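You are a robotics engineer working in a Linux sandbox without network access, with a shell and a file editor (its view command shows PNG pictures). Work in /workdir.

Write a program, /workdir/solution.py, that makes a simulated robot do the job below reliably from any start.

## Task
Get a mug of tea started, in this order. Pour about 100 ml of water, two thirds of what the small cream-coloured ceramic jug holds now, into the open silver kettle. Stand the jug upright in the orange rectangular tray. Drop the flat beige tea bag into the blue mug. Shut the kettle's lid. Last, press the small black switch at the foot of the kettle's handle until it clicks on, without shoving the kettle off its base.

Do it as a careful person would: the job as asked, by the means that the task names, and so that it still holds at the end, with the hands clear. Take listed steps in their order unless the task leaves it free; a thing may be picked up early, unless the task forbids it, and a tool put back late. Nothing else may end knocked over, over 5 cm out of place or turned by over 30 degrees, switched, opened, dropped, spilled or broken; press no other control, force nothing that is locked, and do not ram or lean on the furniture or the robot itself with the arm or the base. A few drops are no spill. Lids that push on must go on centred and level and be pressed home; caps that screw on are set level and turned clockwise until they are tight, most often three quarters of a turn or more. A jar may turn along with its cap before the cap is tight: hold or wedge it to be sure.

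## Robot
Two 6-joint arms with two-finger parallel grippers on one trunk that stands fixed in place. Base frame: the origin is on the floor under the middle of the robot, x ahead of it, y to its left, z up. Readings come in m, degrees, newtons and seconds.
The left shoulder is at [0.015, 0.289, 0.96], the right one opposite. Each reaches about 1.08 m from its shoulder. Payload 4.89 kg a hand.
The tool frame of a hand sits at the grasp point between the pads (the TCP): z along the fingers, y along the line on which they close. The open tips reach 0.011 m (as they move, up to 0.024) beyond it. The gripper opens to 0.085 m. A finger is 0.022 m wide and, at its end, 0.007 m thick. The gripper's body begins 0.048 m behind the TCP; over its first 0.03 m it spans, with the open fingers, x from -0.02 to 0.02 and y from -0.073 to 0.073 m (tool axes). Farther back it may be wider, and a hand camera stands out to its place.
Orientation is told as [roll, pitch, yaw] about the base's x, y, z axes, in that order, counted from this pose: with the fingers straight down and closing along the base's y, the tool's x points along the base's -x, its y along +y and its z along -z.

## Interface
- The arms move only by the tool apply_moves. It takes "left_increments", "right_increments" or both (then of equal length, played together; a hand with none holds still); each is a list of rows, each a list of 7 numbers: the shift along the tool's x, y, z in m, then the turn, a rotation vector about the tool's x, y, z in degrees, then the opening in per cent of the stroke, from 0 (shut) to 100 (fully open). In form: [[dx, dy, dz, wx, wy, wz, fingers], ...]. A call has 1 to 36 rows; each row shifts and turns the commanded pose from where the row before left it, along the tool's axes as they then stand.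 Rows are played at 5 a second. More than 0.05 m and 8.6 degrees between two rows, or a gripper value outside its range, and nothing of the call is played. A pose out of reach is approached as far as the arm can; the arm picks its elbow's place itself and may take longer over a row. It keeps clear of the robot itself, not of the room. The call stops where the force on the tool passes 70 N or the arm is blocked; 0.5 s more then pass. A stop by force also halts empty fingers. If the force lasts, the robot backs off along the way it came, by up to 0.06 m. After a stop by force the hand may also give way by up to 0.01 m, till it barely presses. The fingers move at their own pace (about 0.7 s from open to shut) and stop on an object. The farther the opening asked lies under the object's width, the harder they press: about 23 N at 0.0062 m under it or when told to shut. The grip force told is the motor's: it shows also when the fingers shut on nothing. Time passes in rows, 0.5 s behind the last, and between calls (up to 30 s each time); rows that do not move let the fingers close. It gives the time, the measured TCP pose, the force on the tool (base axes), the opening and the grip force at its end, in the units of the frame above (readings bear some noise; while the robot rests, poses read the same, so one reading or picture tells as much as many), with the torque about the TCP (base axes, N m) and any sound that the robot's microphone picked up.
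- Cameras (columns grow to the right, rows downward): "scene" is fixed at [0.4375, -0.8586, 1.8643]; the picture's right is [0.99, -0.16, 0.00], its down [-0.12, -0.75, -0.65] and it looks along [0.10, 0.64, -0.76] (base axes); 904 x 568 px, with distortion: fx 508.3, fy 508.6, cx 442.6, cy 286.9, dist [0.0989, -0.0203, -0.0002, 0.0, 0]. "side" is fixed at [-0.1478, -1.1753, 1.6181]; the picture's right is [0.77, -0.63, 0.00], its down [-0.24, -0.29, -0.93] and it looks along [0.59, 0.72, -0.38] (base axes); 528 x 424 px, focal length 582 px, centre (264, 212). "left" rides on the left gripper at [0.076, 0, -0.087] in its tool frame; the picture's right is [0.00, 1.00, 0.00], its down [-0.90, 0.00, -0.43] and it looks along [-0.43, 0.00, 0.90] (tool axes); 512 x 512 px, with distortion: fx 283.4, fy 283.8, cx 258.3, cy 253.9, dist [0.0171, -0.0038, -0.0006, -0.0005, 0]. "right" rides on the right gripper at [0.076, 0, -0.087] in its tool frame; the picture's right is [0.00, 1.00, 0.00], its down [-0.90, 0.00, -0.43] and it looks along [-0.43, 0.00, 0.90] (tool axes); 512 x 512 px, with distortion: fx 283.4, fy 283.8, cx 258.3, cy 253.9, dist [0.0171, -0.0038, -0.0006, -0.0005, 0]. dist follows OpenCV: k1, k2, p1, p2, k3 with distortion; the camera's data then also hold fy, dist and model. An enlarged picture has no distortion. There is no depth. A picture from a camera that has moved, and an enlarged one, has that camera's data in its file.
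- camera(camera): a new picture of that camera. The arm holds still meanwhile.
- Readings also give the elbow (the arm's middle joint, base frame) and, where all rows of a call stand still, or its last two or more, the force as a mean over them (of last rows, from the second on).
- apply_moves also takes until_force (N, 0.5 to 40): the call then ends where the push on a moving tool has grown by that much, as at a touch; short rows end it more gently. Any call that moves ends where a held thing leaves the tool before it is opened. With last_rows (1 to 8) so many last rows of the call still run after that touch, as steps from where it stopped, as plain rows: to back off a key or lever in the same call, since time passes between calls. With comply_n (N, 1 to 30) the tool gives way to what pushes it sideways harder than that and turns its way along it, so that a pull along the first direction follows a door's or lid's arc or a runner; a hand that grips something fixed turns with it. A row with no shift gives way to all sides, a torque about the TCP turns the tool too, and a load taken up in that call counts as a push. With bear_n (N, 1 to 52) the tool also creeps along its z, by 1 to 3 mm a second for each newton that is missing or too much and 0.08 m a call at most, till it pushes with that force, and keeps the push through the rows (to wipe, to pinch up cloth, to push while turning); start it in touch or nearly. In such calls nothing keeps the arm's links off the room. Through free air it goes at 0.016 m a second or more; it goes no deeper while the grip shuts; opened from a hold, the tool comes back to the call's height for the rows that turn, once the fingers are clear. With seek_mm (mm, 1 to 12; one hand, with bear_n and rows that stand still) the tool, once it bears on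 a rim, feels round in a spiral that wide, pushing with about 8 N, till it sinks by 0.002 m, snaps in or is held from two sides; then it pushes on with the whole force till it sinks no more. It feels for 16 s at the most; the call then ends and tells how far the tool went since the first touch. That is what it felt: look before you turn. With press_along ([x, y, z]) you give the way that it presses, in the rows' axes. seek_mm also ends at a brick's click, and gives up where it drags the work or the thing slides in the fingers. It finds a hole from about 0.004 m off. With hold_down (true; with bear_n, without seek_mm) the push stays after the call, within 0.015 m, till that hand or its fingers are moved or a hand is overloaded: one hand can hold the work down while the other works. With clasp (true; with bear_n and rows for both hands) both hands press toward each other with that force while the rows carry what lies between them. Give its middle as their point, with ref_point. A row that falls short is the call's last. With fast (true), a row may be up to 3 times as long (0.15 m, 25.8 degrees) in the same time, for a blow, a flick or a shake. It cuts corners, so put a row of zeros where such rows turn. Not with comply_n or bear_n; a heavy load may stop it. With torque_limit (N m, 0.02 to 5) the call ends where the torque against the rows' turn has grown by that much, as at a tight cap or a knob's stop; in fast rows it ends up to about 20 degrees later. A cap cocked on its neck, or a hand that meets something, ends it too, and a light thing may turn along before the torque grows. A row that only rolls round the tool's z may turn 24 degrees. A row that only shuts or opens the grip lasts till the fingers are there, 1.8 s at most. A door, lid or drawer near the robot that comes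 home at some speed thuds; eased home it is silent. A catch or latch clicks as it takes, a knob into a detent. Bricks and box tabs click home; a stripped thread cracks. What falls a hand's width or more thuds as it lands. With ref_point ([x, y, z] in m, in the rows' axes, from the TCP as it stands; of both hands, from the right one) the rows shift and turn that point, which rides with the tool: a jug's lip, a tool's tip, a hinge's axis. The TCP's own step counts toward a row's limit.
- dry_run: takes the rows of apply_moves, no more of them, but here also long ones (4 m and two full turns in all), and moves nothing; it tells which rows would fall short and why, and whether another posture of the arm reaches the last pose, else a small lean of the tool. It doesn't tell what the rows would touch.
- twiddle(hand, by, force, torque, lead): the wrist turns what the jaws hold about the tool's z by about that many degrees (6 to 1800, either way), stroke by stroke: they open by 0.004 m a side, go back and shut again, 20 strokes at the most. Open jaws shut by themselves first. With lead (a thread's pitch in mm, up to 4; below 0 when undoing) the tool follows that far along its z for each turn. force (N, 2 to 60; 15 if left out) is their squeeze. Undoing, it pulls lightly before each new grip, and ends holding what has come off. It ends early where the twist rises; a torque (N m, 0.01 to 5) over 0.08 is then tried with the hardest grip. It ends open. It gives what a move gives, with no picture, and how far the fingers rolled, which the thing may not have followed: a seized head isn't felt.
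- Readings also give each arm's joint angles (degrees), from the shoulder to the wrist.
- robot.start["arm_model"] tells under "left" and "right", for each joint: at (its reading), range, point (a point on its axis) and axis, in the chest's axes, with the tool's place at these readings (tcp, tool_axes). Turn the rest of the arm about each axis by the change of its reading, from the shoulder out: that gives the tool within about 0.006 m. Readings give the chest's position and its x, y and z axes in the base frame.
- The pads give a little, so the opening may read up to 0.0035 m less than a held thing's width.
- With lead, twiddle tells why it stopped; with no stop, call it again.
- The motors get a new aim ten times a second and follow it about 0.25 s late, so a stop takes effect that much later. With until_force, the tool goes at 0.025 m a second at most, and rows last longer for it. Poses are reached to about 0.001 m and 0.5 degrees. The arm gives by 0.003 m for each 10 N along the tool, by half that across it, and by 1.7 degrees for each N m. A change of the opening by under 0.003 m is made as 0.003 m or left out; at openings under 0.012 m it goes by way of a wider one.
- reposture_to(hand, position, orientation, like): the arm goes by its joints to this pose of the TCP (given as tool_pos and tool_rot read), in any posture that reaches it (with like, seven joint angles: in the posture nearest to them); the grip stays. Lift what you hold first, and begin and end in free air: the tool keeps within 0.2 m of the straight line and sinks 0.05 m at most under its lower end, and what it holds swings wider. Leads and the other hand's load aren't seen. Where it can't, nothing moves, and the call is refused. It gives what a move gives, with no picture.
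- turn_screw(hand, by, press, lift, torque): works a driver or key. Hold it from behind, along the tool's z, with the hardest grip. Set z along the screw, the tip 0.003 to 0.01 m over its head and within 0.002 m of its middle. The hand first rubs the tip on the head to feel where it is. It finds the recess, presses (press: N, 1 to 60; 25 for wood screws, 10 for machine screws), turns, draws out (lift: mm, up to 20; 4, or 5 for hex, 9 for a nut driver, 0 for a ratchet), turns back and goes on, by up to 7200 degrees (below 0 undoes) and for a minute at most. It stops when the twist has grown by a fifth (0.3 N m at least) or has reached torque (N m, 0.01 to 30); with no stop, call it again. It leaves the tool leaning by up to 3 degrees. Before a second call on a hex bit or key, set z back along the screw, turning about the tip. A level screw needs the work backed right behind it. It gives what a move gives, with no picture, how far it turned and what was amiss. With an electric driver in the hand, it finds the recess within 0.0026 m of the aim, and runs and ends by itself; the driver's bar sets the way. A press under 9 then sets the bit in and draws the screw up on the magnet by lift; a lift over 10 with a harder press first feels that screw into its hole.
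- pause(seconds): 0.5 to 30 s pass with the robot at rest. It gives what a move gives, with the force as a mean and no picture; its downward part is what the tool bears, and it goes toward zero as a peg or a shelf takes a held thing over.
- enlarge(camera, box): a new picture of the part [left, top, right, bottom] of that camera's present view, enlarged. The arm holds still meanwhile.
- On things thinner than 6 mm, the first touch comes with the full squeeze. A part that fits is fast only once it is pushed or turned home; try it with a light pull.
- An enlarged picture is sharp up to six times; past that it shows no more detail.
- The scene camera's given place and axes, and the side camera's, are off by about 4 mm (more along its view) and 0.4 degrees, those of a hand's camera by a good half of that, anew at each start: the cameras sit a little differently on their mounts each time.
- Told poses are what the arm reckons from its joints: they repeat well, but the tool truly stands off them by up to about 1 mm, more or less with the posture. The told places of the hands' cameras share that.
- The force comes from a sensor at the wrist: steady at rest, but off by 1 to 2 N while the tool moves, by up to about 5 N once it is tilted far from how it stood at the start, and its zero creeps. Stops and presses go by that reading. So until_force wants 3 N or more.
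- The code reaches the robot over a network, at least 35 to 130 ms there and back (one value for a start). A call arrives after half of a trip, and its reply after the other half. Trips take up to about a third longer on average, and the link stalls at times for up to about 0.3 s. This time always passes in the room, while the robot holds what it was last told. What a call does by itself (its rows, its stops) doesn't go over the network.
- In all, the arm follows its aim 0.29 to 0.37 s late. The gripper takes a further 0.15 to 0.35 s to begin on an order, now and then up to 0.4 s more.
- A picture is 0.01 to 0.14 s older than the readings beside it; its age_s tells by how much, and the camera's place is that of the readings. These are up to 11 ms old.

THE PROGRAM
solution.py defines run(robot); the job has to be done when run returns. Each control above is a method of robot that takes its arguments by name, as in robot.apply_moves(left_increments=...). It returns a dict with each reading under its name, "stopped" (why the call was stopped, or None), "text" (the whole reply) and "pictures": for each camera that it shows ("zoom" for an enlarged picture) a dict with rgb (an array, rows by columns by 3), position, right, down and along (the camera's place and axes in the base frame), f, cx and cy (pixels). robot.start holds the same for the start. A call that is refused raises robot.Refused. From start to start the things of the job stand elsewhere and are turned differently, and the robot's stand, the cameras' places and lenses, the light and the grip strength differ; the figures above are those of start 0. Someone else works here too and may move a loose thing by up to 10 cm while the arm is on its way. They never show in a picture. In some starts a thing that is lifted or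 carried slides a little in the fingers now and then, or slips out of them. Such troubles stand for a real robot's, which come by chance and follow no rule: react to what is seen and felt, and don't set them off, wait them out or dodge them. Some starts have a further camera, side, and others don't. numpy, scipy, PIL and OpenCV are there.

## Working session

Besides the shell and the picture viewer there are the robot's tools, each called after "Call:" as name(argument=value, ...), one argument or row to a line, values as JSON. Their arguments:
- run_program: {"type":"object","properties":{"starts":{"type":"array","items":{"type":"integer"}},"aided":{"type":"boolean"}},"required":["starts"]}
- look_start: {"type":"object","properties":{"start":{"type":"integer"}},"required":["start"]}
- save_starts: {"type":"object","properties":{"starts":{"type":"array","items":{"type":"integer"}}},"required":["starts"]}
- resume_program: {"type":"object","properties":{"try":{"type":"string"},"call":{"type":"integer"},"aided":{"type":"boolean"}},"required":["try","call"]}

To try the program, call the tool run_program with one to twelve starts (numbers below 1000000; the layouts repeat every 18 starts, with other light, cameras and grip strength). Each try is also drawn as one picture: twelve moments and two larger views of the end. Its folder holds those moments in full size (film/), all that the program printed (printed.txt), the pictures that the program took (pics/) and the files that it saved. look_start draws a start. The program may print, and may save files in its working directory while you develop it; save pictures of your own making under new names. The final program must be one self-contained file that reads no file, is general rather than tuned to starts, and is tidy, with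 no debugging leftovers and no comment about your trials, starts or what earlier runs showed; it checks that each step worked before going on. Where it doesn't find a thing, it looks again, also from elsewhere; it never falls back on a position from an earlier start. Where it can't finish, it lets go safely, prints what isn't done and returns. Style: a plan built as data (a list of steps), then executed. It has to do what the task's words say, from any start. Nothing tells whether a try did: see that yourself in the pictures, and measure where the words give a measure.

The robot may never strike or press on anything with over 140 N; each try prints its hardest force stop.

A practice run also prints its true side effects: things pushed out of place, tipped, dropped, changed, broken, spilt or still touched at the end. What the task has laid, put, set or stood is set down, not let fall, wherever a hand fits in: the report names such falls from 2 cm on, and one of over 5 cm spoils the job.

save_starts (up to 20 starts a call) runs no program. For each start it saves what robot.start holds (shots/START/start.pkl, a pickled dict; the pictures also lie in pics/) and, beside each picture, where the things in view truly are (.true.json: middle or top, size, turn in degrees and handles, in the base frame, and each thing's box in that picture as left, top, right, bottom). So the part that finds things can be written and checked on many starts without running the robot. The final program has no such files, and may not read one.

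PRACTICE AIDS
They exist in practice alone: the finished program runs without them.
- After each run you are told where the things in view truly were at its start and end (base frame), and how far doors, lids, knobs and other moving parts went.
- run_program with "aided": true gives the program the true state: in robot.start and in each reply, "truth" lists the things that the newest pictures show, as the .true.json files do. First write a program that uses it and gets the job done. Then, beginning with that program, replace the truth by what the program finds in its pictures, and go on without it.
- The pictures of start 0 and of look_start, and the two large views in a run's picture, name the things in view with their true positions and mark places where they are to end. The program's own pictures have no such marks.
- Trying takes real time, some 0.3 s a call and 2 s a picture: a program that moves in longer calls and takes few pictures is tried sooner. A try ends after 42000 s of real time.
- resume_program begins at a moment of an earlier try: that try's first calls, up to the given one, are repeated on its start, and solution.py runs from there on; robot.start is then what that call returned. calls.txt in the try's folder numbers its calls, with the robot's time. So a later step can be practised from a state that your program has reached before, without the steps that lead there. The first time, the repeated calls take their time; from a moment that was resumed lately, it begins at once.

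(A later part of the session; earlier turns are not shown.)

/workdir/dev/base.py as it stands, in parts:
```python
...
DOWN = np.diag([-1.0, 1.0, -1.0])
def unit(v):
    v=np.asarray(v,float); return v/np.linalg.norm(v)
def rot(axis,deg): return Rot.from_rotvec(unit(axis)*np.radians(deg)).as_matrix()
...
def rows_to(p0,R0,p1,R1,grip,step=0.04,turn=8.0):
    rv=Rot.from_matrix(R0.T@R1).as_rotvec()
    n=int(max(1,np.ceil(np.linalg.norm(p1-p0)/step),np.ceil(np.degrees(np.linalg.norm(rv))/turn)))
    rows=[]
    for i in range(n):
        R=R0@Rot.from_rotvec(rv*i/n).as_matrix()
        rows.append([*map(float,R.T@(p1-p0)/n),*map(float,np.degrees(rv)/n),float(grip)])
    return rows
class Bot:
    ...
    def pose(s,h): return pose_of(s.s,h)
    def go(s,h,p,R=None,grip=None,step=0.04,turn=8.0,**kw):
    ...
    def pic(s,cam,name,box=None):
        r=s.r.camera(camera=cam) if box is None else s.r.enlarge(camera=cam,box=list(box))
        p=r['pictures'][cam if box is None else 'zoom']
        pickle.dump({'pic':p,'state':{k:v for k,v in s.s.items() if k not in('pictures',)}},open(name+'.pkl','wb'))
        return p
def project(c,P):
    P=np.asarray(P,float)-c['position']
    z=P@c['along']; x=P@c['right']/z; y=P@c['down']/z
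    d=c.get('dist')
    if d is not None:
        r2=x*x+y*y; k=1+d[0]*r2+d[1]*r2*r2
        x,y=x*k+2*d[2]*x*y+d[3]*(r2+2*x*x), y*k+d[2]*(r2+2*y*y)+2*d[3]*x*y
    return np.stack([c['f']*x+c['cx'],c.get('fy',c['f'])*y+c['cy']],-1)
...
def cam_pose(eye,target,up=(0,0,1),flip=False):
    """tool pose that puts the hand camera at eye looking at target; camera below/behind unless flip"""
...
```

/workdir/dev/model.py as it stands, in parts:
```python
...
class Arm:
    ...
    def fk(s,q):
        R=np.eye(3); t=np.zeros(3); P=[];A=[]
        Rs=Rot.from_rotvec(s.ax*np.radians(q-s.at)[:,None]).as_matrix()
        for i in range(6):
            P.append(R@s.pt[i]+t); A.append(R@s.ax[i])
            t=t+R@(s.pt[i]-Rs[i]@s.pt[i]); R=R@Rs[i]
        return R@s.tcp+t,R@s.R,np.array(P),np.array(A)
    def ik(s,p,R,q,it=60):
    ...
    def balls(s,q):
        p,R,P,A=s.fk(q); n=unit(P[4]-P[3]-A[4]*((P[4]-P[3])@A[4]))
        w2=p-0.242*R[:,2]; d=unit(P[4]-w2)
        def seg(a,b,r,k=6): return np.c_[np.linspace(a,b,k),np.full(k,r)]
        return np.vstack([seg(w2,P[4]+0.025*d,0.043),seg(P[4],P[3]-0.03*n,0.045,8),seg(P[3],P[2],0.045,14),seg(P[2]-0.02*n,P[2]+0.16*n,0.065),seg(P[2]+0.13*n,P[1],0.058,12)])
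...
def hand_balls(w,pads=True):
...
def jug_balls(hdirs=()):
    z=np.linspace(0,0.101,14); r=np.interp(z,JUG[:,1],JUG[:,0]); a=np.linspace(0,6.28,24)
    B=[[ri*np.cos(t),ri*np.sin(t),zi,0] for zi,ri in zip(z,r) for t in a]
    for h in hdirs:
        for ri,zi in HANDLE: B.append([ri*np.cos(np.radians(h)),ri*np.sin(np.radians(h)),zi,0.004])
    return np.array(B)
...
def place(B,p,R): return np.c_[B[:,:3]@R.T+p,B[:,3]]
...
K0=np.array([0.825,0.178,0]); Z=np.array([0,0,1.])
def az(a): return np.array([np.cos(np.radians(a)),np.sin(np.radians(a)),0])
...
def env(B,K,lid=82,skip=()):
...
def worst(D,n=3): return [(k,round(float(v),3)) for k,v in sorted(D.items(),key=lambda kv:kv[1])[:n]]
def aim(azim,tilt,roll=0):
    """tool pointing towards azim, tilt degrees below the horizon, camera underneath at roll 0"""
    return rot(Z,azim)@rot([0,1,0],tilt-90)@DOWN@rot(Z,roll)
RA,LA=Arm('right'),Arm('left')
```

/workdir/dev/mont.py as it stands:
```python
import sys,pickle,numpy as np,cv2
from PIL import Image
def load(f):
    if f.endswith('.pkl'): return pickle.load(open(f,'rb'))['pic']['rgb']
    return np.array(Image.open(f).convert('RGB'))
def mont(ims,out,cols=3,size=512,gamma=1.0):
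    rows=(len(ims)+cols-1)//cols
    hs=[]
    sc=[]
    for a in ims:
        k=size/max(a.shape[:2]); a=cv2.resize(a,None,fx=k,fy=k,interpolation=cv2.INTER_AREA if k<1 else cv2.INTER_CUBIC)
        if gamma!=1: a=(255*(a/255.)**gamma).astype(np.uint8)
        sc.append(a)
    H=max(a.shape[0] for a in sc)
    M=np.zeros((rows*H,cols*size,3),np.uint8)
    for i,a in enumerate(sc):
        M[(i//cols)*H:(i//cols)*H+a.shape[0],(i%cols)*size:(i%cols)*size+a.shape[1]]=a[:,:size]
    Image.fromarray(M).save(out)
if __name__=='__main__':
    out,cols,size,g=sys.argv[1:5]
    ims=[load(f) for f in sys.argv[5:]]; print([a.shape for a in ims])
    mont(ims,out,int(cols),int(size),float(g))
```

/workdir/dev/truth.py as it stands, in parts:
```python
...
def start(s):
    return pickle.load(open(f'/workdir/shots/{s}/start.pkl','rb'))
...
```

```bash
cd /workdir/dev; cat > t7.py <<'E'
from model import *
HB=hand_balls(0.061); JB=jug_balls([0,-55,180])
TILT=40
def pour_pose(K,alpha,th,back,h):
    Rj=rot(az(alpha),th)@rot(Z,alpha)          # jug frame: x = approach, mouth tips to -y
    lip=np.r_[K[:2],1.118+h]-back*az(alpha-90)+0.004*(-H)
    o=lip-Rj@np.array([0,-0.033,0.101]); Rg=aim(0,TILT)
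    return o+Rj@(np.array([0,0,0.073])-0.005*Rg[:,2]),Rj@Rg,o,Rj
if __name__=='__main__':
  for alpha in(-40,-30,-20,-10,0):
    print('alpha',alpha)
    for th,back,h in[(0,0.09,0.12),(30,0.05,0.09),(50,0.025,0.06),(60,0.02,0.05),(75,0.02,0.045),(90,0.02,0.045)]:
        D={};qs=[]
        for K in[(0.825,0.078),(0.825,0.278),(0.875,0.228),(0.925,0.078)]:
            p,R,o,Rj=pour_pose(K,alpha,th,back,h); q,e=RA.ik(p,R,[30,40,50,130,90,40]); qs.append(q if e<1e-3 else q*0-e)
            for nm,B in(('h',place(HB,p,R)),('j',place(JB,o,Rj)),('a',RA.balls(q))):
                for k,v in env(B,K).items(): D[nm+'_'+k]=min(D.get(nm+'_'+k,9),v)
        print('  ',th,worst(D),[int(q[2]) for q in qs],qs[2].round())
E
python3 t7.py
```

```text
alpha -40
   0 [('a_table', -0.17), ('h_cupboard', 0.025), ('j_tissue2', 0.031)] [0, -1, -1, 0] [-1. -1. -1. -1. -1. -1.]
   30 [('a_table', -0.142), ('a_tissue1', -0.002), ('a_kettle', 0.006)] [0, 0, 0, 0] [-1. -1. -1. -1. -1. -1.]
   50 [('a_table', -0.077), ('a_dish', -0.018), ('j_kettle', 0.015)] [24, 0, 0, 0] [-1. -1. -1. -1. -1. -1.]
   60 [('j_kettle', 0.012), ('a_dish', 0.014), ('h_spout', 0.016)] [34, 0, 0, 0] [-0. -0. -0. -0. -0. -0.]
   75 [('a_table', -0.094), ('a_dish', -0.04), ('h_spout', 0.009)] [39, 0, 0, 0] [-0. -0. -0. -0. -0. -0.]
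   90 [('a_table', -0.138), ('a_dish', -0.018), ('h_spout', 0.007)] [39, 0, 0, 0] [-0. -0. -0. -0. -0. -0.]
alpha -30
   0 [('a_table', -0.191), ('a_dish', -0.016), ('a_kettle', -0.008)] [0, 0, -1, 0] [-1. -1. -1. -1. -1. -1.]
   30 [('a_table', -0.084), ('a_dish', -0.016), ('a_kettle', 0.019)] [0, 0, 0, 0] [-1. -1. -1. -1. -1. -1.]
   50 [('a_dish', -0.043), ('a_table', -0.036), ('j_kettle', 0.015)] [37, 0, 0, 0] [-1. -1. -1. -1. -1. -1.]
   60 [('j_kettle', 0.013), ('h_kettle', 0.016), ('h_spout', 0.019)] [45, 0, 0, 0] [-0. -0. -0. -0. -0. -0.]
   75 [('a_table', -0.055), ('a_dish', -0.022), ('h_spout', 0.011)] [49, 0, 0, 0] [-0. -0. -0. -0. -0. -0.]
   90 [('a_table', -0.005), ('h_kettle', 0.008), ('h_spout', 0.008)] [50, 0, 0, 4] [-0. -0. -0. -0. -0. -0.]
alpha -20
   0 [('a_table', -0.113), ('a_dish', -0.053), ('a_tissue1', 0.003)] [0, 0, 0, 0] [-1. -1. -1. -1. -1. -1.]
   30 [('a_dish', -0.046), ('a_table', -0.019), ('j_tissue2', 0.032)] [13, 0, 0, 0] [-1. -1. -1. -1. -1. -1.]
   50 [('a_dish', -0.031), ('a_table', -0.028), ('j_kettle', 0.015)] [46, 0, 0, 0] [-0. -0. -0. -0. -0. -0.]
   60 [('a_table', -0.002), ('a_dish', 0.004), ('j_kettle', 0.013)] [52, 0, 0, 16] [-0. -0. -0. -0. -0. -0.]
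   75 [('a_table', -0.024), ('a_dish', -0.007), ('h_kettle', 0.011)] [56, 0, 0, 25] [-0. -0. -0. -0. -0. -0.]
   90 [('a_table', -0.054), ('a_dish', -0.011), ('h_kettle', 0.008)] [57, 0, 0, 25] [-0. -0. -0. -0. -0. -0.]
alpha -10
   0 [('a_table', -0.131), ('a_tissue1', 0.019), ('a_kettle', 0.024)] [0, 0, 0, 0] [-1. -1. -1. -1. -1. -1.]
   30 [('a_dish', -0.017), ('a_table', 0.008), ('j_tissue2', 0.031)] [31, 0, 0, 0] [-0. -0. -0. -0. -0. -0.]
   50 [('j_kettle', 0.016), ('j_spout', 0.022), ('h_spout', 0.025)] [53, 0, 0, 18] [-0. -0. -0. -0. -0. -0.]
   60 [('a_table', 0.004), ('a_dish', 0.005), ('j_kettle', 0.013)] [58, 0, 0, 28] [-0. -0. -0. -0. -0. -0.]
   75 [('h_lid', 0.006), ('h_kettle', 0.011), ('j_kettle', 0.019)] [61, 0, 0, 32] [-0. -0. -0. -0. -0. -0.]
   90 [('a_table', -0.035), ('a_cup1', -0.003), ('a_dish', 0.001)] [61, 0, 0, 32] [-0. -0. -0. -0. -0. -0.]
alpha 0
   0 [('a_table', -0.073), ('a_dish', -0.0), ('j_tissue2', 0.032)] [0, 0, 0, 0] [-1. -1. -1. -1. -1. -1.]
   30 [('j_spout', 0.029), ('j_tissue2', 0.031), ('j_kettle', 0.038)] [41, 0, 0, 0] [-0. -0. -0. -0. -0. -0.]
   50 [('j_kettle', 0.016), ('j_spout', 0.018), ('h_spout', 0.023)] [57, 0, 0, 27] [-0. -0. -0. -0. -0. -0.]
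   60 [('h_lid', 0.006), ('j_kettle', 0.013), ('h_kettle', 0.016)] [61, 0, 0, 34] [-0. -0. -0. -0. -0. -0.]
   75 [('a_cup1', -0.027), ('h_lid', -0.001), ('h_kettle', 0.011)] [63, 0, 0, 36] [-0. -0. -0. -0. -0. -0.]
   90 [('a_cup1', -0.011), ('h_lid', -0.007), ('h_kettle', 0.008)] [63, 0, 0, 34] [-0. -0. -0. -0. -0. -0.]
```

```bash
cd /workdir/dev; cat >> model.py <<'E'
def aik(arm,p,R):
    """closed form: joints (deg), reach of the wrist"""
    s=-arm.side; b=np.array([0.06,0.42*arm.side,0.96]); z=R[:,2]; w=p-0.242*z-b
    psi=np.degrees(np.arctan2(w[1],w[0])-s*np.arcsin(0.1338/np.hypot(w[0],w[1]))); f=az(psi); n=az(psi+90)
    d5=unit(np.cross(z,n)); w1=w-0.1*d5; r,h=w1@f,w1[2]; L=np.hypot(r,h); Lc=min(L,0.8168)
    el=np.degrees(np.arccos(np.clip((Lc**2-0.425**2-0.392**2)/(2*0.425*0.392),-1,1)))
    sh=90-np.degrees(np.arctan2(h,r)+np.arccos(np.clip((Lc**2+0.425**2-0.392**2)/(2*0.425*Lc),-1,1)))
    pitch=np.degrees(np.arctan2(d5[2],d5@f)); j5=np.degrees(np.arccos(s*(z@n)))
    j6=s*np.degrees(np.arctan2(R[:,0]@np.cross(d5,z),-R[:,0]@d5))
    return np.array([s*psi,sh,el,sh+el+pitch,j5,j6]),L
E
cat > t8.py <<'E'
from model import *
for A in(RA,LA):
    for q in([20,30,60,120,70,30],[-10,10,90,160,110,-100]):
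        p,R,_,_=A.fk(np.array(q,float)); print(q,aik(A,p,R))
E
python3 t8.py
```

```text
[20, 30, 60, 120, 70, 30] (array([ 20.021,  30.016,  59.986, 120.003,  70.018,  30.021]), np.float64(0.7077855348071962))
[-10, 10, 90, 160, 110, -100] (array([ -9.993,  10.013,  89.986, 159.992, 110.014, -99.997]), np.float64(0.578246108133147))
[20, 30, 60, 120, 70, 30] (array([ 20.018,  30.004,  59.999, 120.015,  70.004,  30.014]), np.float64(0.7077374295367707))
[-10, 10, 90, 160, 110, -100] (array([ -9.979,  10.008,  89.989, 160.001, 110.012, -99.991]), np.float64(0.5782332502170626))
```

```bash
cd /workdir/dev; cat > t9.py <<'E'
from model import *
import sys
HB=hand_balls(0.061); JB=jug_balls([0,-55,55,180])
def pour_pose(K,pd,beta,tau,th,back,h):
    """pd: azimuth the mouth tips to; beta: approach azimuth minus pd"""
    Rj=rot(az(pd+90),th)@rot(Z,pd+beta)
    lip=np.r_[K[:2],1.118+h]-back*az(pd)+0.003*(-H)
    o=lip-Rj@(0.033*az(-beta)+0.101*Z); Rg=aim(0,tau)
    return o+Rj@(np.array([0,0,0.073])-0.005*Rg[:,2]),Rj@Rg,o,Rj
KS=[(0.825,0.078),(0.825,0.278),(0.875,0.228),(0.925,0.078),(0.925,0.178)]
def ev(A,pd,beta,tau,KS=KS,sched=[(40,0.04,0.075),(52,0.024,0.06),(65,0.022,0.05),(88,0.022,0.047)]):
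    D={};Ls=[]
    for th,back,h in sched:
        p,R,o,Rj=pour_pose(K0,pd,beta,tau,th,back,h)
        for nm,B in(('h',place(HB,p,R)),('j',place(JB,o,Rj))):
            for k,v in env(B,K0).items(): D[nm+'_'+k]=min(D.get(nm+'_'+k,9),v)
        l=[]
        for K in KS:
            q,L=aik(A,p+np.r_[K,0]-K0,R); l.append(L)
            for k,v in env(A.balls(q),K).items(): D['a_'+k]=min(D.get('a_'+k,9),v)
        Ls.append(l)
    return D,np.max(Ls,0),q
if __name__=='__main__':
  for A in(RA,LA):
    res=[]
    for tau in(35,45):
      for beta in(-110,-90,-70,70,90,110):
        for pd in range(0,360,10):
            p,R,_,_=pour_pose(KS[2],pd,beta,tau,70,0.02,0.05)
            if aik(A,p,R)[1]>0.88: continue
            D,L,q=ev(A,pd,beta,tau); res.append((min(D.values()),tau,beta,pd,L,worst(D),q.round()))
    res.sort(key=lambda r:-min(r[0],0.012)+max(r[4][:4].max()-0.78,0))
    for r in res[:10]: print(*r[1:])
    print()
E
OMP_NUM_THREADS=1 python3 t9.py
```

```text
35 90 300 [0.71  0.822 0.83  0.8   0.845] [('h_lid', -0.009), ('j_spout', 0.009), ('h_kettle', 0.011)] [ 21.  79.   3. 170.  46.  87.]
35 90 290 [0.705 0.834 0.834 0.785 0.839] [('h_lid', -0.009), ('h_kettle', 0.011), ('j_spout', 0.014)] [ 23.  79.   3. 170.  58.  88.]
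35 -90 140 [0.709 0.826 0.828 0.794 0.841] [('h_lid', -0.015), ('j_lid', -0.011), ('h_kettle', 0.011)] [ 28.  79.   3. 170. 103. -88.]
35 70 310 [0.713 0.836 0.837 0.801 0.848] [('h_lid', -0.008), ('j_spout', 0.003), ('j_kettle', 0.006)] [ 19.  73.   3. 136.  37.  75.]
35 -90 150 [0.722 0.828 0.838 0.808 0.853] [('h_lid', -0.016), ('j_lid', -0.013), ('h_kettle', 0.011)] [ 25.  79.   3. 170.  90. -88.]
35 70 320 [0.726 0.835 0.845 0.814 0.86 ] [('h_lid', -0.009), ('j_kettle', 0.006), ('j_spout', 0.01)] [ 18.  73.   3. 125.  27.  63.]
35 90 310 [0.73  0.833 0.846 0.822 0.864] [('h_lid', -0.009), ('j_spout', 0.006), ('h_kettle', 0.011)] [ 19.  79.   3. 170.  34.  87.]
35 -70 130 [0.727 0.838 0.841 0.81  0.854] [('h_lid', -0.016), ('j_lid', -0.011), ('j_kettle', 0.004)] [ 31.  74.   3. 147. 115. -92.]
35 70 300 [0.722 0.851 0.849 0.798 0.854] [('h_lid', -0.008), ('j_spout', -0.003), ('j_kettle', 0.006)] [ 21.  74.   3. 142.  47.  83.]
35 -90 130 [0.705 0.844 0.842 0.785 0.845] [('h_lid', -0.015), ('j_lid', -0.012), ('h_kettle', 0.011)] [ 31.  79.   3. 170. 116. -88.]

35 90 250 [0.648 0.575 0.629 0.734 0.691] [('h_spout', 0.011), ('h_kettle', 0.011), ('j_kettle', 0.016)] [ 10.  47.  64. 201. 115. -88.]
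45 90 240 [0.657 0.604 0.657 0.742 0.712] [('h_kettle', 0.011), ('h_spout', 0.012), ('h_lid', 0.013)] [ 11.  49.  62. 199. 116. -88.]
45 90 230 [0.657 0.613 0.664 0.744 0.719] [('h_spout', 0.011), ('h_kettle', 0.011), ('j_kettle', 0.016)] [  8.  47.  66. 201. 103. -88.]
35 90 260 [0.674 0.582 0.646 0.758 0.712] [('h_lid', 0.01), ('h_kettle', 0.011), ('h_spout', 0.016)] [ 13.  50.  59. 198. 128. -87.]
45 90 220 [0.664 0.626 0.676 0.752 0.73 ] [('h_spout', 0.009), ('h_kettle', 0.011), ('j_lid', 0.014)] [  4.  46.  67. 201.  89. -89.]
35 90 240 [0.629 0.584 0.636 0.717 0.691] [('h_spout', 0.008), ('h_kettle', 0.011), ('j_kettle', 0.016)] [  7.  46.  68. 202. 102. -88.]
35 90 230 [0.635 0.598 0.649 0.725 0.702] [('h_spout', 0.007), ('h_kettle', 0.011), ('j_kettle', 0.016)] [  4.  45.  69. 203.  89. -88.]
35 70 260 [0.666 0.596 0.646 0.749 0.708] [('j_kettle', 0.006), ('h_lid', 0.009), ('h_spout', 0.019)] [ 13.  43.  60. 171. 127. -86.]
35 70 250 [0.648 0.607 0.656 0.732 0.709] [('j_kettle', 0.006), ('h_lid', 0.018), ('h_spout', 0.022)] [ 10.  41.  64. 176. 115. -92.]
35 70 240 [0.655 0.624 0.671 0.743 0.723] [('j_kettle', 0.006), ('h_spout', 0.024), ('h_lid', 0.026)] [  7.  40.  67. 178. 103. -96.]
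```

```bash
cd /workdir; cat >> dev/base.py <<'E'
Z=np.array([0,0,1.])
def az(a): return np.array([np.cos(np.radians(a)),np.sin(np.radians(a)),0])
def aim(azim,tilt,roll=0): return rot(Z,azim)@rot([0,1,0],tilt-90)@DOWN@rot(Z,roll)
def path_rows(p0,R0,poses,grip,step,turn):
    rows=[]
    for p,R in poses:
        rows+=rows_to(p0,R0,p,R,grip,step,turn); p0,R0=p,R
    return rows
def follow(b,h,poses,step=0.03,turn=6,grip=None,tail=0,**kw):
    if grip is not None: b.grip[h]=grip
    rows=path_rows(*b.pose(h),poses,b.grip[h],step,turn)+[[0]*6+[b.grip[h]]]*tail
    for i in range(0,len(rows),36):
        b.s=b.r.apply_moves(**{h+'_increments':rows[i:i+36]},**kw)
        if b.s['stopped']: print('STOP',b.s['stopped']); break
    extra={k:v for k,v in b.s.items() if k not in('text','pictures','truth','stopped') and not k.startswith(('left','right','chest'))}
    print(h,'at',b.s[h+'_tool_pos'],'err',np.round(b.pose(h)[0]-poses[-1][0],4),'F',b.s[h+'_wrist_force'],b.s.get(h+'_mean force'),'open',b.s[h+'_opening'],b.s[h+'_gripper_force'],extra)
def things(b,cam='scene'):
    r=b.r.camera(camera=cam); return {t['name']:t for t in r['truth']}
E
cat > dev/x4.py <<'E'
def pour_pose(K,pd,beta,tau,th,back,h):
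    Rj=rot(az(pd+90),th)@rot(Z,pd+beta)
    lip=np.r_[K[:2],1.118+h]-back*az(pd)+0.003*az(102)
    o=lip-Rj@(0.033*az(-beta)+0.101*Z); Rg=aim(0,tau)
    return o+Rj@(np.array([0,0,0.073])-0.005*Rg[:,2]),Rj@Rg
def run(robot):
    b=Bot(robot)
    T={t['name']:t for t in robot.start['truth']}
    j=T['milk jug']; hd=j['yaw']+90; J=np.array(j['centre'])-0.0125*az(hd); J[2]=0.92
    K=np.array(T['kettle']['centre'])-0.0295*az(-78)
    b.go('right',[0.42,-0.45,1.3])
    R=aim(-40,45); G=J+0.073*Z-0.005*R[:,2]
    follow(b,'left',[(G-0.1*R[:,2]+0.05*Z,R),(G-0.1*R[:,2],R)],step=0.04,turn=8); b.pic('left','pre')
    follow(b,'left',[(G,R)],step=0.02,tail=3); b.pic('left','around')
    follow(b,'left',[(G,R)],grip=0,tail=6); b.pic('left','gripped')
    sd=robot.start['pictures']['side']; u,v=project(sd,G); b.pic('side','grip_side',[int(u-70),int(v-60),int(u+70),int(v+52)])
    print(things(b)['milk jug'])
    follow(b,'left',[(G+0.02*Z,R)],step=0.01,tail=10); print(things(b)['milk jug'])
    wait=pour_pose(K,235,85,45,0,0.0,0.06); wait=(wait[0]+[-0.17,0,0],wait[1])
    follow(b,'left',[(G+0.12*Z,R),wait],step=0.025,tail=10); print(things(b)['milk jug'])
    for i in range(3): print(robot.pause(seconds=3)['left_mean force'])
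    p,Rr=cam_pose(np.r_[K[:2],1.27]+0.3*az(235),np.r_[K[:2],1.16]); b.go('right',p,Rr)
    P=lambda th:pour_pose(K,235,85,45,th,np.interp(th,[25,40,52,65],[0.07,0.04,0.024,0.022]),np.interp(th,[25,40,52,65,88],[0.095,0.078,0.062,0.052,0.048]))
    follow(b,'left',[P(25),P(32),P(40)],step=0.02,turn=4); b.pic('right','p40',[176,156,336,316])
    for th in(48,54,60,65,70,75):
        follow(b,'left',[P(th)],turn=1.5); b.pic('right',f'p{th}',[176,156,336,316]); r=robot.pause(seconds=3); print(th,r['left_mean force'],r['text'][-150:].replace('\n',';') if th==60 else '')
    print(things(b))
    follow(b,'left',[P(65),P(52),P(40),P(25),wait],step=0.02,turn=4,tail=10); print(things(b)['milk jug'])
    for i in range(3): print(robot.pause(seconds=3)['left_mean force'])
E
cat dev/base.py dev/x4.py > solution.py
```

```text
(no output)
```

Call:
run_program(
  starts=[12],
  aided=true,
)

```text
start 12: the program ran to its end; ended at 93 s after 44 calls; force stops 0; side effects: milk jug is still touched; picture: runs/005_start12/film.png
truly, at the start (base frame, m): milk jug middle [0.603, -0.11, 0.971], turned -90.0 degrees; kettle middle [0.831, 0.149, 1.031], turned -78.0 degrees; parts tray middle [0.59, -0.33, 0.94], turned 0.0 degrees; tea bag middle [0.55, 0.03, 0.924]; mug middle [0.58, 0.351, 0.966], turned -90.0 degrees; kettle lid middle [0.836, 0.13, 1.177], turned to 82.0 degrees (shut 0.0, open 82.0); kettle switch middle [0.89, 0.088, 0.958], turned to -0.0 degrees (shut 0.0, open 14.0)
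truly, at the end (base frame, m): milk jug middle [0.684, 0.21, 1.128], turned -89.0 degrees; kettle middle [0.831, 0.149, 1.031], turned -78.0 degrees; parts tray middle [0.59, -0.33, 0.94], turned 0.0 degrees; tea bag middle [0.55, 0.03, 0.924]; mug middle [0.58, 0.351, 0.966], turned -90.0 degrees; kettle lid middle [0.836, 0.131, 1.177], turned to 81.8 degrees (shut 0.0, open 82.0); kettle switch middle [0.89, 0.088, 0.958], turned to -0.0 degrees (shut 0.0, open 14.0); sugar dish middle [0.655, 0.188, 0.939], turned -90.0 degrees; lid middle [0.975, -0.053, 1.203], turned -80.0 degrees; kettle base middle [0.825, 0.178, 0.931], turned -78.0 degrees; wipes pack middle [0.782, 0.455, 1.054], turned -88.0 degrees; plastic cup middle [0.765, -0.072, 0.968], turned -90.0 degrees; tissue box middle [0.782, 0.445, 0.972], turned -87.0 degrees; juice bottle middle [0.975, -0.053, 1.064], turned -80.0 degrees; tissue box middle [0.942, 0.425, 1.062], turned -104.0 degrees; kettle base plug middle [1.03, 0.16, 1.1], turned -90.0 degrees
truly, parts that move: kettle lid turns from 0 (shut) to 82 (open) degrees: 82 at the start, 81.8 to 82 on the way, 81.8 at the end; kettle switch turns from 0 (shut) to 14 (open) degrees: -0 at the start, -0 to -0 on the way, -0 at the end; utensil drawer slides from 0 (shut) to 420 (open) mm: 0 at the start, 0 to 0 on the way, 0 at the end; cutlery drawer slides from 0 (shut) to 420 (open) mm: 0 at the start, 0 to 0 on the way, 0 at the end
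0, 'tilt': 0, 'foot_top_z': [0.936, 1.126], 'handles': [[0.85, 0.059, 1.04]]}, 'parts tray': {'name': 'parts tray', 'centre': [0.59, -0.33, 0.94], 'size': [0.14, 0.2, 0.04], 'yaw': 0.0, 'tilt': 0, 'foot_top_z': [0.92, 0.96]}, 'tea bag': {'name': 'tea bag', 'centre': [0.55, 0.03, 0.924], 'corners': [[0.582, 0.047, 0.924], [0.526, 0.057, 0.924], [0.518, 0.013, 0.924], [0.574, 0.003, 0.925]], 'top_z': 0.927}, 'mug': {'name': 'mug', 'centre': [0.58, 0.351, 0.966], 'size': [0.117, 0.078, 0.092], 'yaw': -90.0, 'tilt': 0, 'foot_top_z': [0.92, 1.012], 'handles': [[0.58, 0.3, 0.972]]}, 'kettle lid': {'name': 'kettle lid', 'centre': [0.836, 0.131, 1.177], 'handles': [[0.839, 0.11, 1.195]], 'moves': 'turns', 'axis': [0.98, 0.21, 0.0], 'pivot': [0.837, 0.123, 1.125], 'now': 81.9, 'shut_open': [0.0, 82.0]}, 'kettle switch': {'name': 'kettle switch', 'centre': [0.89, 0.088, 0.958], 'handles': [[0.893, 0.084, 0.962]], 'moves': 'turns', 'axis': [0.81, 0.59, 0.0], 'pivot': [0.868, 0.119, 0.958], 'now': -0.0, 'shut_open': [0.0, 14.0]}, 'kettle base plug': {'name': 'kettle base plug', 'centre': [1.03, 0.16, 1.1], 'size': [0.036, 0.04, 0.043], 'yaw': -90.0, 'tilt': 90, 'foot_top_z': [1.08, 1.12]}, 'tissue box': {'name': 'tissue box', 'centre': [0.945, 0.435, 0.969], 'size': [0.25, 0.12, 0.098], 'yaw': -96.0, 'tilt': 0, 'foot_top_z': [0.92, 1.018]}, 'kettle base': {'name': 'kettle base', 'centre': [0.825, 0.178, 0.931], 'size': [0.183, 0.183, 0.023], 'yaw': -78.0, 'tilt': 0, 'foot_top_z': [0.92, 0.943]}, 'lid': {'name': 'lid', 'centre': [0.975, -0.053, 1.203], 'size': [0.034, 0.034, 0.016], 'yaw': -80.0, 'tilt': 0, 'foot_top_z': [1.195, 1.211]}, 'wipes pack': {'name': 'wipes pack', 'centre': [0.782, 0.455, 1.054], 'size': [0.23, 0.12, 0.058], 'yaw': -88.0, 'tilt': 0, 'foot_top_z': [1.025, 1.083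]}, 'kettle base cord': {'name': 'kettle base cord', 'centre': [0.99, 0.156, 0.965], 'corners': [[1.026, 0.154, 0.971], [1.021, 0.159, 1.035], [0.902, 0.133, 0.927], [0.902, 0.133, 0.927]], 'top_z': 1.07}, 'plastic cup': {'name': 'plastic cup', 'centre': [0.765, -0.072, 0.968], 'size': [0.072, 0.068, 0.095], 'yaw': -90.0, 'tilt': 0, 'foot_top_z': [0.92, 1.015]}}
left at [0.6705, 0.2104, 1.1541] err [0.     0.0003 0.0006] F [0.7, -0.1, -3.2] [0.78, -0.15, -3.16] open 0.0608 39.4 {'t': 82.2}
{'name': 'milk jug', 'centre': [0.684, 0.21, 1.128], 'size': [0.071, 0.096, 0.101], 'yaw': -89.0, 'tilt': 4, 'foot_top_z': [1.073, 1.182]}
[0.8, -0.16, -3.15]
[0.79, -0.16, -3.14]
[0.78, -0.15, -3.11]
```

```bash
cd /workdir/runs/005_start12; cut -c1-170 printed.txt; python3 ../../dev/mont.py ../../view/a.png 4 400 0.7 pre.pkl around.pkl gripped.pkl grip_side.pkl p40.pkl p48.pkl p54.pkl p60.pkl p65.pkl p70.pkl p75.pkl film/08*.png
```

```text
right at [ 0.4199 -0.4503  1.3009] err [-0.0001 -0.0003  0.0009] 0.22 [-26.8, -15.8, 0.0, 79.5, 63.6, 89.8, -26.8] [-0.2, 0.3, 0.1] 0.0851 t 2.4
left at [0.5333, -0.062, 1.0679] err [-0.0003  0.0003  0.0007] F [1.1, -0.4, -0.3] None open 0.0851 0.0 {'t': 5.6}
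left at [0.5883, -0.1083, 0.9965] err [ 0.0005 -0.0006 -0.    ] F [0.8, 0.2, -0.4] [0.67, -0.08, -0.34] open 0.0851 0.0 {'t': 8.3}
left at [0.5877, -0.1077, 0.9963] err [-0.0001  0.     -0.0002] F [0.4, -0.6, -0.6] [0.23, -0.6, -0.58] open 0.0608 40.4 {'t': 10.6}
{'name': 'milk jug', 'centre': [0.604, -0.11, 0.971], 'size': [0.071, 0.096, 0.101], 'yaw': -90.0, 'tilt': 0, 'foot_top_z': [0.92, 1.021]}
left at [0.5883, -0.1082, 1.0163] err [ 0.0005 -0.0005 -0.0002] F [1.1, -0.8, -3.5] [1.06, -0.69, -3.61] open 0.0608 40.1 {'t': 14.4}
{'name': 'milk jug', 'centre': [0.604, -0.11, 0.99], 'size': [0.071, 0.096, 0.101], 'yaw': -90.0, 'tilt': 1, 'foot_top_z': [0.939, 1.042]}
left at [0.669, 0.2114, 1.1526] err [-0.0015  0.0013 -0.0009] F [1.2, -0.1, -3.8] [1.1, -0.05, -3.86] open 0.0608 40.3 {'t': 21.1}
{'name': 'milk jug', 'centre': [0.685, 0.21, 1.127], 'size': [0.071, 0.096, 0.101], 'yaw': -90.0, 'tilt': 0, 'foot_top_z': [1.076, 1.178]}
[1.12, -0.06, -3.88]
[1.15, -0.05, -3.86]
[1.16, -0.06, -3.89]
right at [0.7189 0.0264 1.2596] err [ 0.     -0.     -0.0015] 0.25 [16.6, 21.5, 0.0, 66.0, 124.7, 64.3, -29.7] [-0.1, -2.4, 0.9] 0.0851 t 36.3
left at [0.8685, 0.2488, 1.1987] err [ 0.0005 -0.0006  0.    ] F [1.2, 0.6, -4.7] None open 0.0608 39.1 {'t': 40.3}
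left at [0.8617, 0.2403, 1.1932] err [ 0.0003  0.0003 -0.0005] F [1.3, 0.7, -4.4] None open 0.0608 39.1 {'t': 42.4}
48 [1.26, 0.5, -4.5] 
left at [0.8577, 0.2347, 1.1911] err [0.0002 0.0002 0.0001] F [1.5, 0.8, -4.8] None open 0.0608 39.1 {'t': 47.9}
54 [1.48, 0.8, -4.83] 
left at [0.856, 0.2324, 1.1907] err [-0.0001 -0.0001  0.0002] F [1.8, 0.8, -4.7] None open 0.0608 39.3 {'t': 53.3}
60 [1.75, 0.81, -4.67] ];right_elbow: [0.2071, -0.369, 1.355];chest position: [0.0002, 0.0001, 0.9599];chest axes: [[1.0, 0.0, -0.0001], [0.0, 1.0, 0.0], [0.0001, 0.0, 1.
left at [0.8549, 0.2301, 1.1893] err [ 0.0001 -0.0004 -0.0005] F [1.3, 0.5, -5.2] None open 0.0608 39.5 {'t': 58.6}
65 [1.28, 0.35, -5.05] 
left at [0.8535, 0.229, 1.1926] err [-0.0002  0.      0.0005] F [1.5, 0.4, -4.6] None open 0.0608 39.0 {'t': 63.9}
70 [1.5, 0.31, -4.63] 
left at [0.8524, 0.228, 1.194] err [-0.0001  0.0007 -0.0001] F [2.3, 0.6, -4.2] None open 0.0608 38.7 {'t': 69.2}
75 [2.25, 0.73, -4.04] 
{'milk jug': {'name': 'milk jug', 'centre': [0.878, 0.244, 1.194], 'size': [0.071, 0.096, 0.101], 'yaw': -51.0, 'tilt': 75, 'foot_top_z': [1.127, 1.262]}, 'kettle': {'nam
left at [0.6705, 0.2104, 1.1541] err [0.     0.0003 0.0006] F [0.7, -0.1, -3.2] [0.78, -0.15, -3.16] open 0.0608 39.4 {'t': 82.2}
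{'name': 'milk jug', 'centre': [0.684, 0.21, 1.128], 'size': [0.071, 0.096, 0.101], 'yaw': -89.0, 'tilt': 4, 'foot_top_z': [1.073, 1.182]}
[0.8, -0.16, -3.15]
[0.79, -0.16, -3.14]
[0.78, -0.15, -3.11]
[(512, 512, 3), (512, 512, 3), (512, 512, 3), (424, 528, 3), (512, 512, 3), (512, 512, 3), (512, 512, 3), (512, 512, 3), (512, 512, 3), (512, 512, 3), (512, 512, 3), (400, 640, 3)]
```

View /workdir/view/a.png

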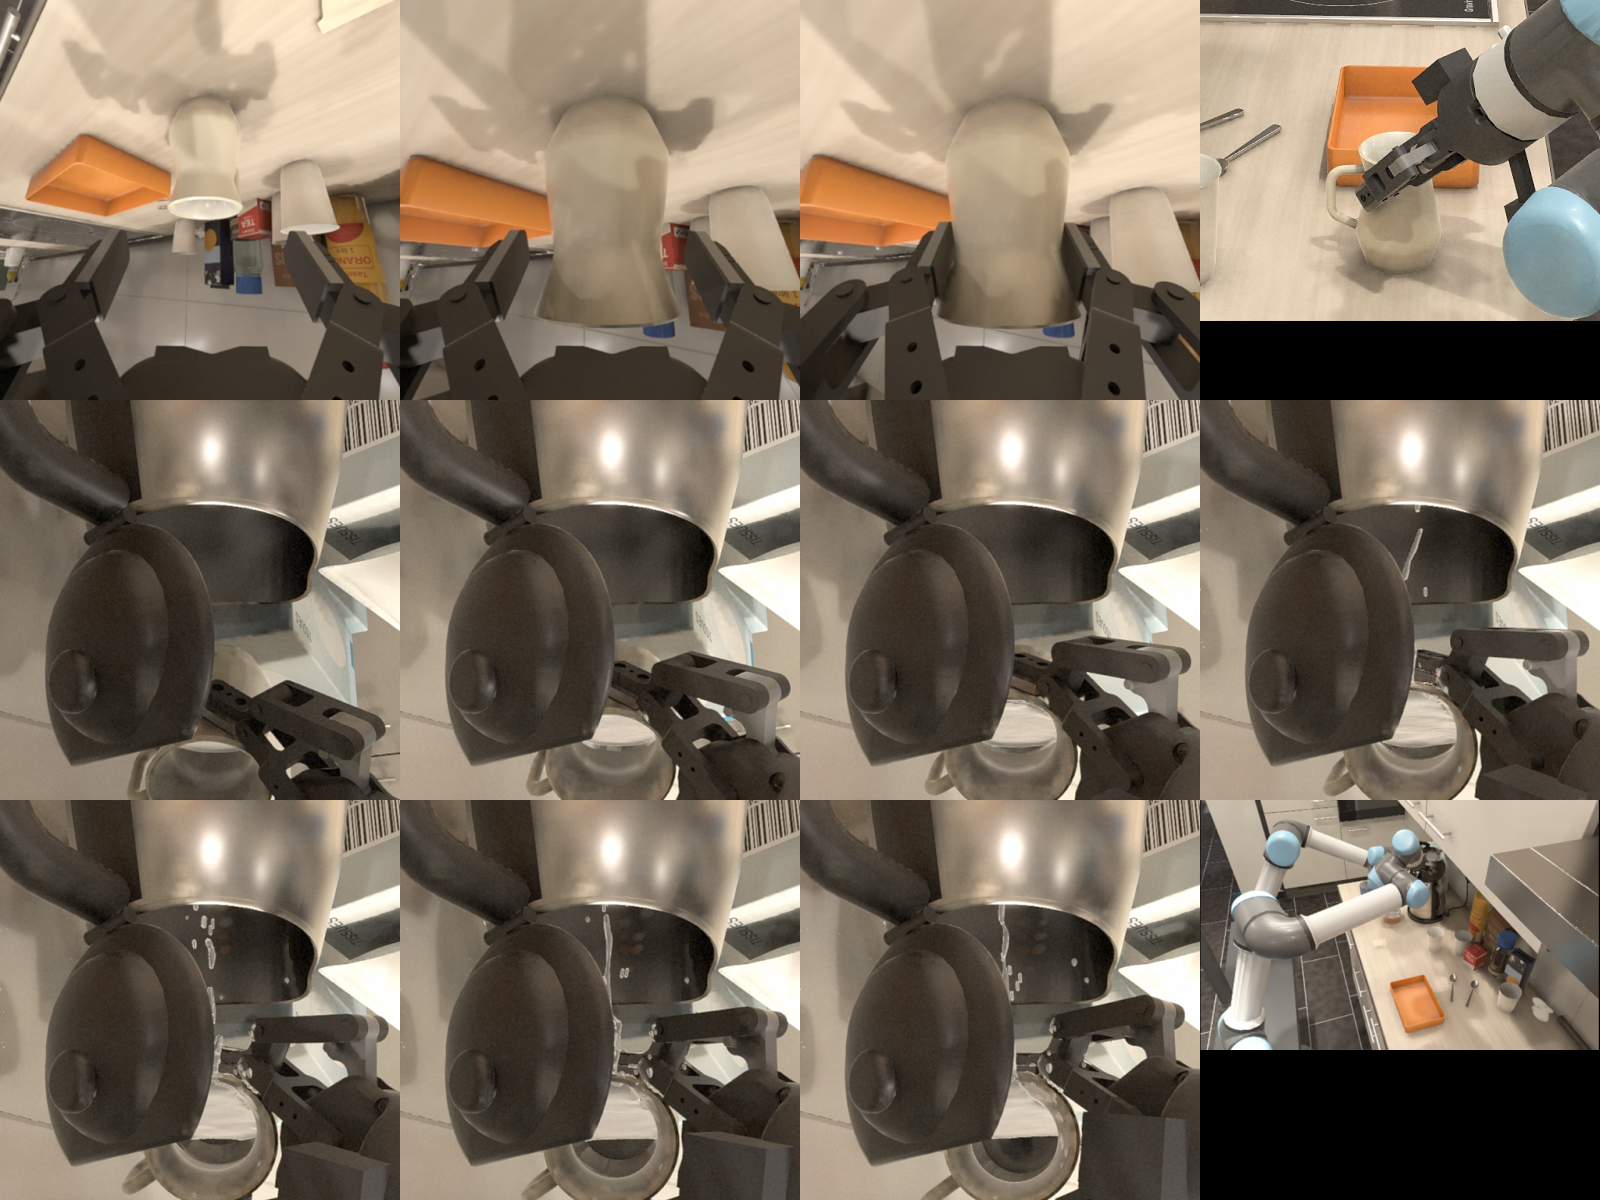

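```bash
cd /workdir/runs/005_start12; python3 - <<'E'
import sys; sys.path.insert(0,'/workdir/dev')
from mont import *
mont([load(f'p{t}.pkl')[180:512,180:512] for t in (60,65,75)],'/workdir/view/a.png',3,520,0.6)
E
grep -o "'milk jug': {[^}]*}" printed.txt
```

```text
'milk jug': {'name': 'milk jug', 'centre': [0.878, 0.244, 1.194], 'size': [0.071, 0.096, 0.101], 'yaw': -51.0, 'tilt': 75, 'foot_top_z': [1.127, 1.262]}
```

View /workdir/view/a.png

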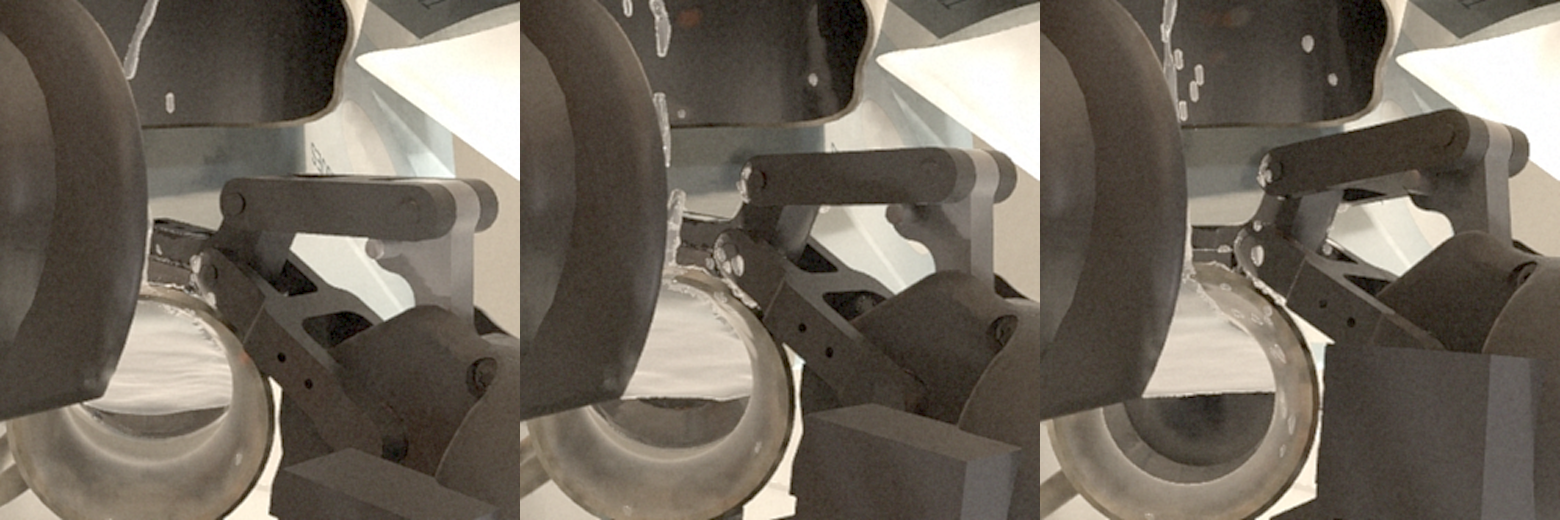

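```bash
cd /workdir/dev; cat > t10.py <<'E'
from t9 import *
res=[]
for tau in(35,40,45):
  for beta in(45,55,65):
    res=[]
    for pd in range(210,300,10):
        D,L,q=ev(LA,pd,beta,tau,sched=[(35,0.05,0.085),(50,0.025,0.068),(60,0.022,0.058),(70,0.022,0.05),(86,0.022,0.045)]); res.append((min(D.values()),tau,beta,pd,L,worst(D,4),q.round()))
    res.sort(key=lambda r:-min(r[0],0.012)+max(r[4][:4].max()-0.78,0))
    for r in res[:3]: print(*r[1:])
E
OMP_NUM_THREADS=1 python3 t10.py
```

```text
35 45 260 [0.712 0.669 0.712 0.791 0.759] [('h_cupboard', -0.005), ('j_spout', 0.003), ('j_kettle', 0.008), ('h_lid', 0.008)] [ 12.  43.  46. 131. 124. -85.]
35 45 250 [0.71  0.694 0.735 0.795 0.782] [('h_cupboard', -0.008), ('j_kettle', 0.008), ('a_cupboard', 0.01), ('j_spout', 0.011)] [ 10.  41.  50. 138. 115. -94.]
35 45 270 [0.732 0.653 0.71  0.81  0.769] [('j_spout', -0.001), ('h_lid', 0.002), ('j_kettle', 0.008), ('h_cupboard', 0.011)] [ 14.  46.  39. 120. 131. -73.]
35 55 260 [0.686 0.638 0.683 0.767 0.732] [('j_kettle', 0.007), ('h_lid', 0.009), ('j_spout', 0.011), ('h_cupboard', 0.026)] [ 13.  42.  54. 147. 125. -84.]
35 55 250 [0.682 0.659 0.703 0.767 0.751] [('j_kettle', 0.007), ('h_cupboard', 0.012), ('h_lid', 0.016), ('j_spout', 0.019)] [ 10.  40.  58. 153. 115. -93.]
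35 55 240 [0.701 0.685 0.728 0.788 0.774] [('j_kettle', 0.006), ('h_cupboard', 0.009), ('h_lid', 0.023), ('a_cupboard', 0.025)] [   8.   38.   60.  157.  104. -100.]
35 65 260 [0.669 0.612 0.66  0.751 0.711] [('j_kettle', 0.008), ('h_lid', 0.01), ('j_spout', 0.02), ('h_spout', 0.022)] [ 13.  42.  59. 163. 126. -84.]
35 65 250 [0.659 0.63  0.676 0.745 0.726] [('j_kettle', 0.008), ('h_lid', 0.018), ('h_spout', 0.024), ('j_spout', 0.029)] [ 10.  40.  63. 168. 114. -91.]
35 65 240 [0.675 0.652 0.697 0.762 0.746] [('j_kettle', 0.007), ('h_lid', 0.026), ('h_spout', 0.027), ('h_kettle', 0.029)] [  7.  39.  65. 171. 103. -96.]
40 45 260 [0.721 0.679 0.723 0.8   0.77 ] [('h_cupboard', -0.016), ('h_lid', 0.001), ('a_cupboard', 0.001), ('j_spout', 0.003)] [ 14.  45.  43. 129. 130. -83.]
40 45 250 [0.721 0.7   0.743 0.805 0.79 ] [('h_cupboard', -0.017), ('a_cupboard', 0.001), ('h_lid', 0.007), ('j_kettle', 0.008)] [ 12.  43.  48. 138. 121. -93.]
40 45 270 [0.745 0.664 0.72  0.821 0.779] [('h_cupboard', -0.003), ('h_lid', -0.002), ('j_spout', -0.001), ('a_cupboard', 0.003)] [ 15.  49.  35. 116. 136. -70.]
40 55 260 [0.698 0.65  0.696 0.778 0.745] [('h_lid', 0.002), ('j_kettle', 0.007), ('j_spout', 0.011), ('h_cupboard', 0.012)] [ 14.  44.  51. 145. 131. -83.]
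40 55 250 [0.695 0.668 0.713 0.779 0.761] [('h_cupboard', 0.0), ('j_kettle', 0.007), ('h_lid', 0.007), ('a_cupboard', 0.016)] [ 12.  42.  55. 153. 121. -92.]
40 55 240 [0.711 0.691 0.734 0.797 0.782] [('h_cupboard', -0.001), ('j_kettle', 0.006), ('h_lid', 0.014), ('a_cupboard', 0.016)] [  9.  40.  59. 158. 110. -99.]
40 65 250 [0.673 0.641 0.687 0.758 0.737] [('j_kettle', 0.008), ('h_lid', 0.009), ('h_spout', 0.024), ('h_cupboard', 0.028)] [ 12.  42.  60. 167. 121. -90.]
40 65 240 [0.686 0.66  0.705 0.772 0.754] [('j_kettle', 0.007), ('h_lid', 0.017), ('h_cupboard', 0.018), ('h_spout', 0.027)] [  9.  40.  63. 171. 109. -96.]
40 65 260 [0.682 0.626 0.674 0.764 0.725] [('h_lid', 0.002), ('j_kettle', 0.008), ('j_spout', 0.02), ('h_spout', 0.022)] [ 14.  44.  55. 160. 132. -83.]
45 45 260 [0.732 0.69  0.734 0.81  0.783] [('h_cupboard', -0.025), ('a_cupboard', -0.006), ('h_lid', -0.003), ('j_spout', 0.003)] [ 15.  48.  39. 126. 135. -81.]
45 45 250 [0.733 0.708 0.751 0.816 0.799] [('h_cupboard', -0.025), ('a_cupboard', -0.006), ('h_lid', 0.001), ('j_kettle', 0.008)] [ 13.  45.  46. 137. 127. -93.]
45 45 270 [0.758 0.676 0.729 0.834 0.79 ] [('h_cupboard', -0.017), ('h_lid', -0.006), ('a_cupboard', -0.006), ('j_spout', -0.001)] [ 16.  52.  30. 110. 142. -67.]
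45 55 260 [0.709 0.663 0.709 0.79  0.759] [('h_lid', -0.002), ('h_cupboard', -0.002), ('j_kettle', 0.007), ('a_cupboard', 0.008)] [ 15.  46.  47. 142. 136. -81.]
45 55 250 [0.708 0.678 0.723 0.792 0.772] [('h_cupboard', -0.01), ('h_lid', 0.001), ('j_kettle', 0.007), ('a_cupboard', 0.007)] [ 13.  44.  53. 152. 127. -91.]
45 55 240 [0.722 0.697 0.741 0.807 0.79 ] [('h_cupboard', -0.01), ('j_kettle', 0.006), ('h_lid', 0.007), ('a_cupboard', 0.007)] [ 11.  42.  57. 158. 117. -99.]
45 65 240 [0.699 0.669 0.715 0.784 0.764] [('h_cupboard', 0.007), ('j_kettle', 0.007), ('h_lid', 0.008), ('a_cupboard', 0.023)] [ 11.  42.  61. 170. 116. -95.]
45 65 250 [0.688 0.652 0.7   0.772 0.75 ] [('h_lid', 0.003), ('j_kettle', 0.008), ('h_cupboard', 0.015), ('a_cupboard', 0.024)] [ 13.  44.  57. 165. 127. -89.]
45 65 260 [0.695 0.641 0.689 0.778 0.74 ] [('h_lid', -0.003), ('j_kettle', 0.008), ('j_spout', 0.02), ('h_spout', 0.023)] [ 15.  47.  51. 157. 138. -81.]
```

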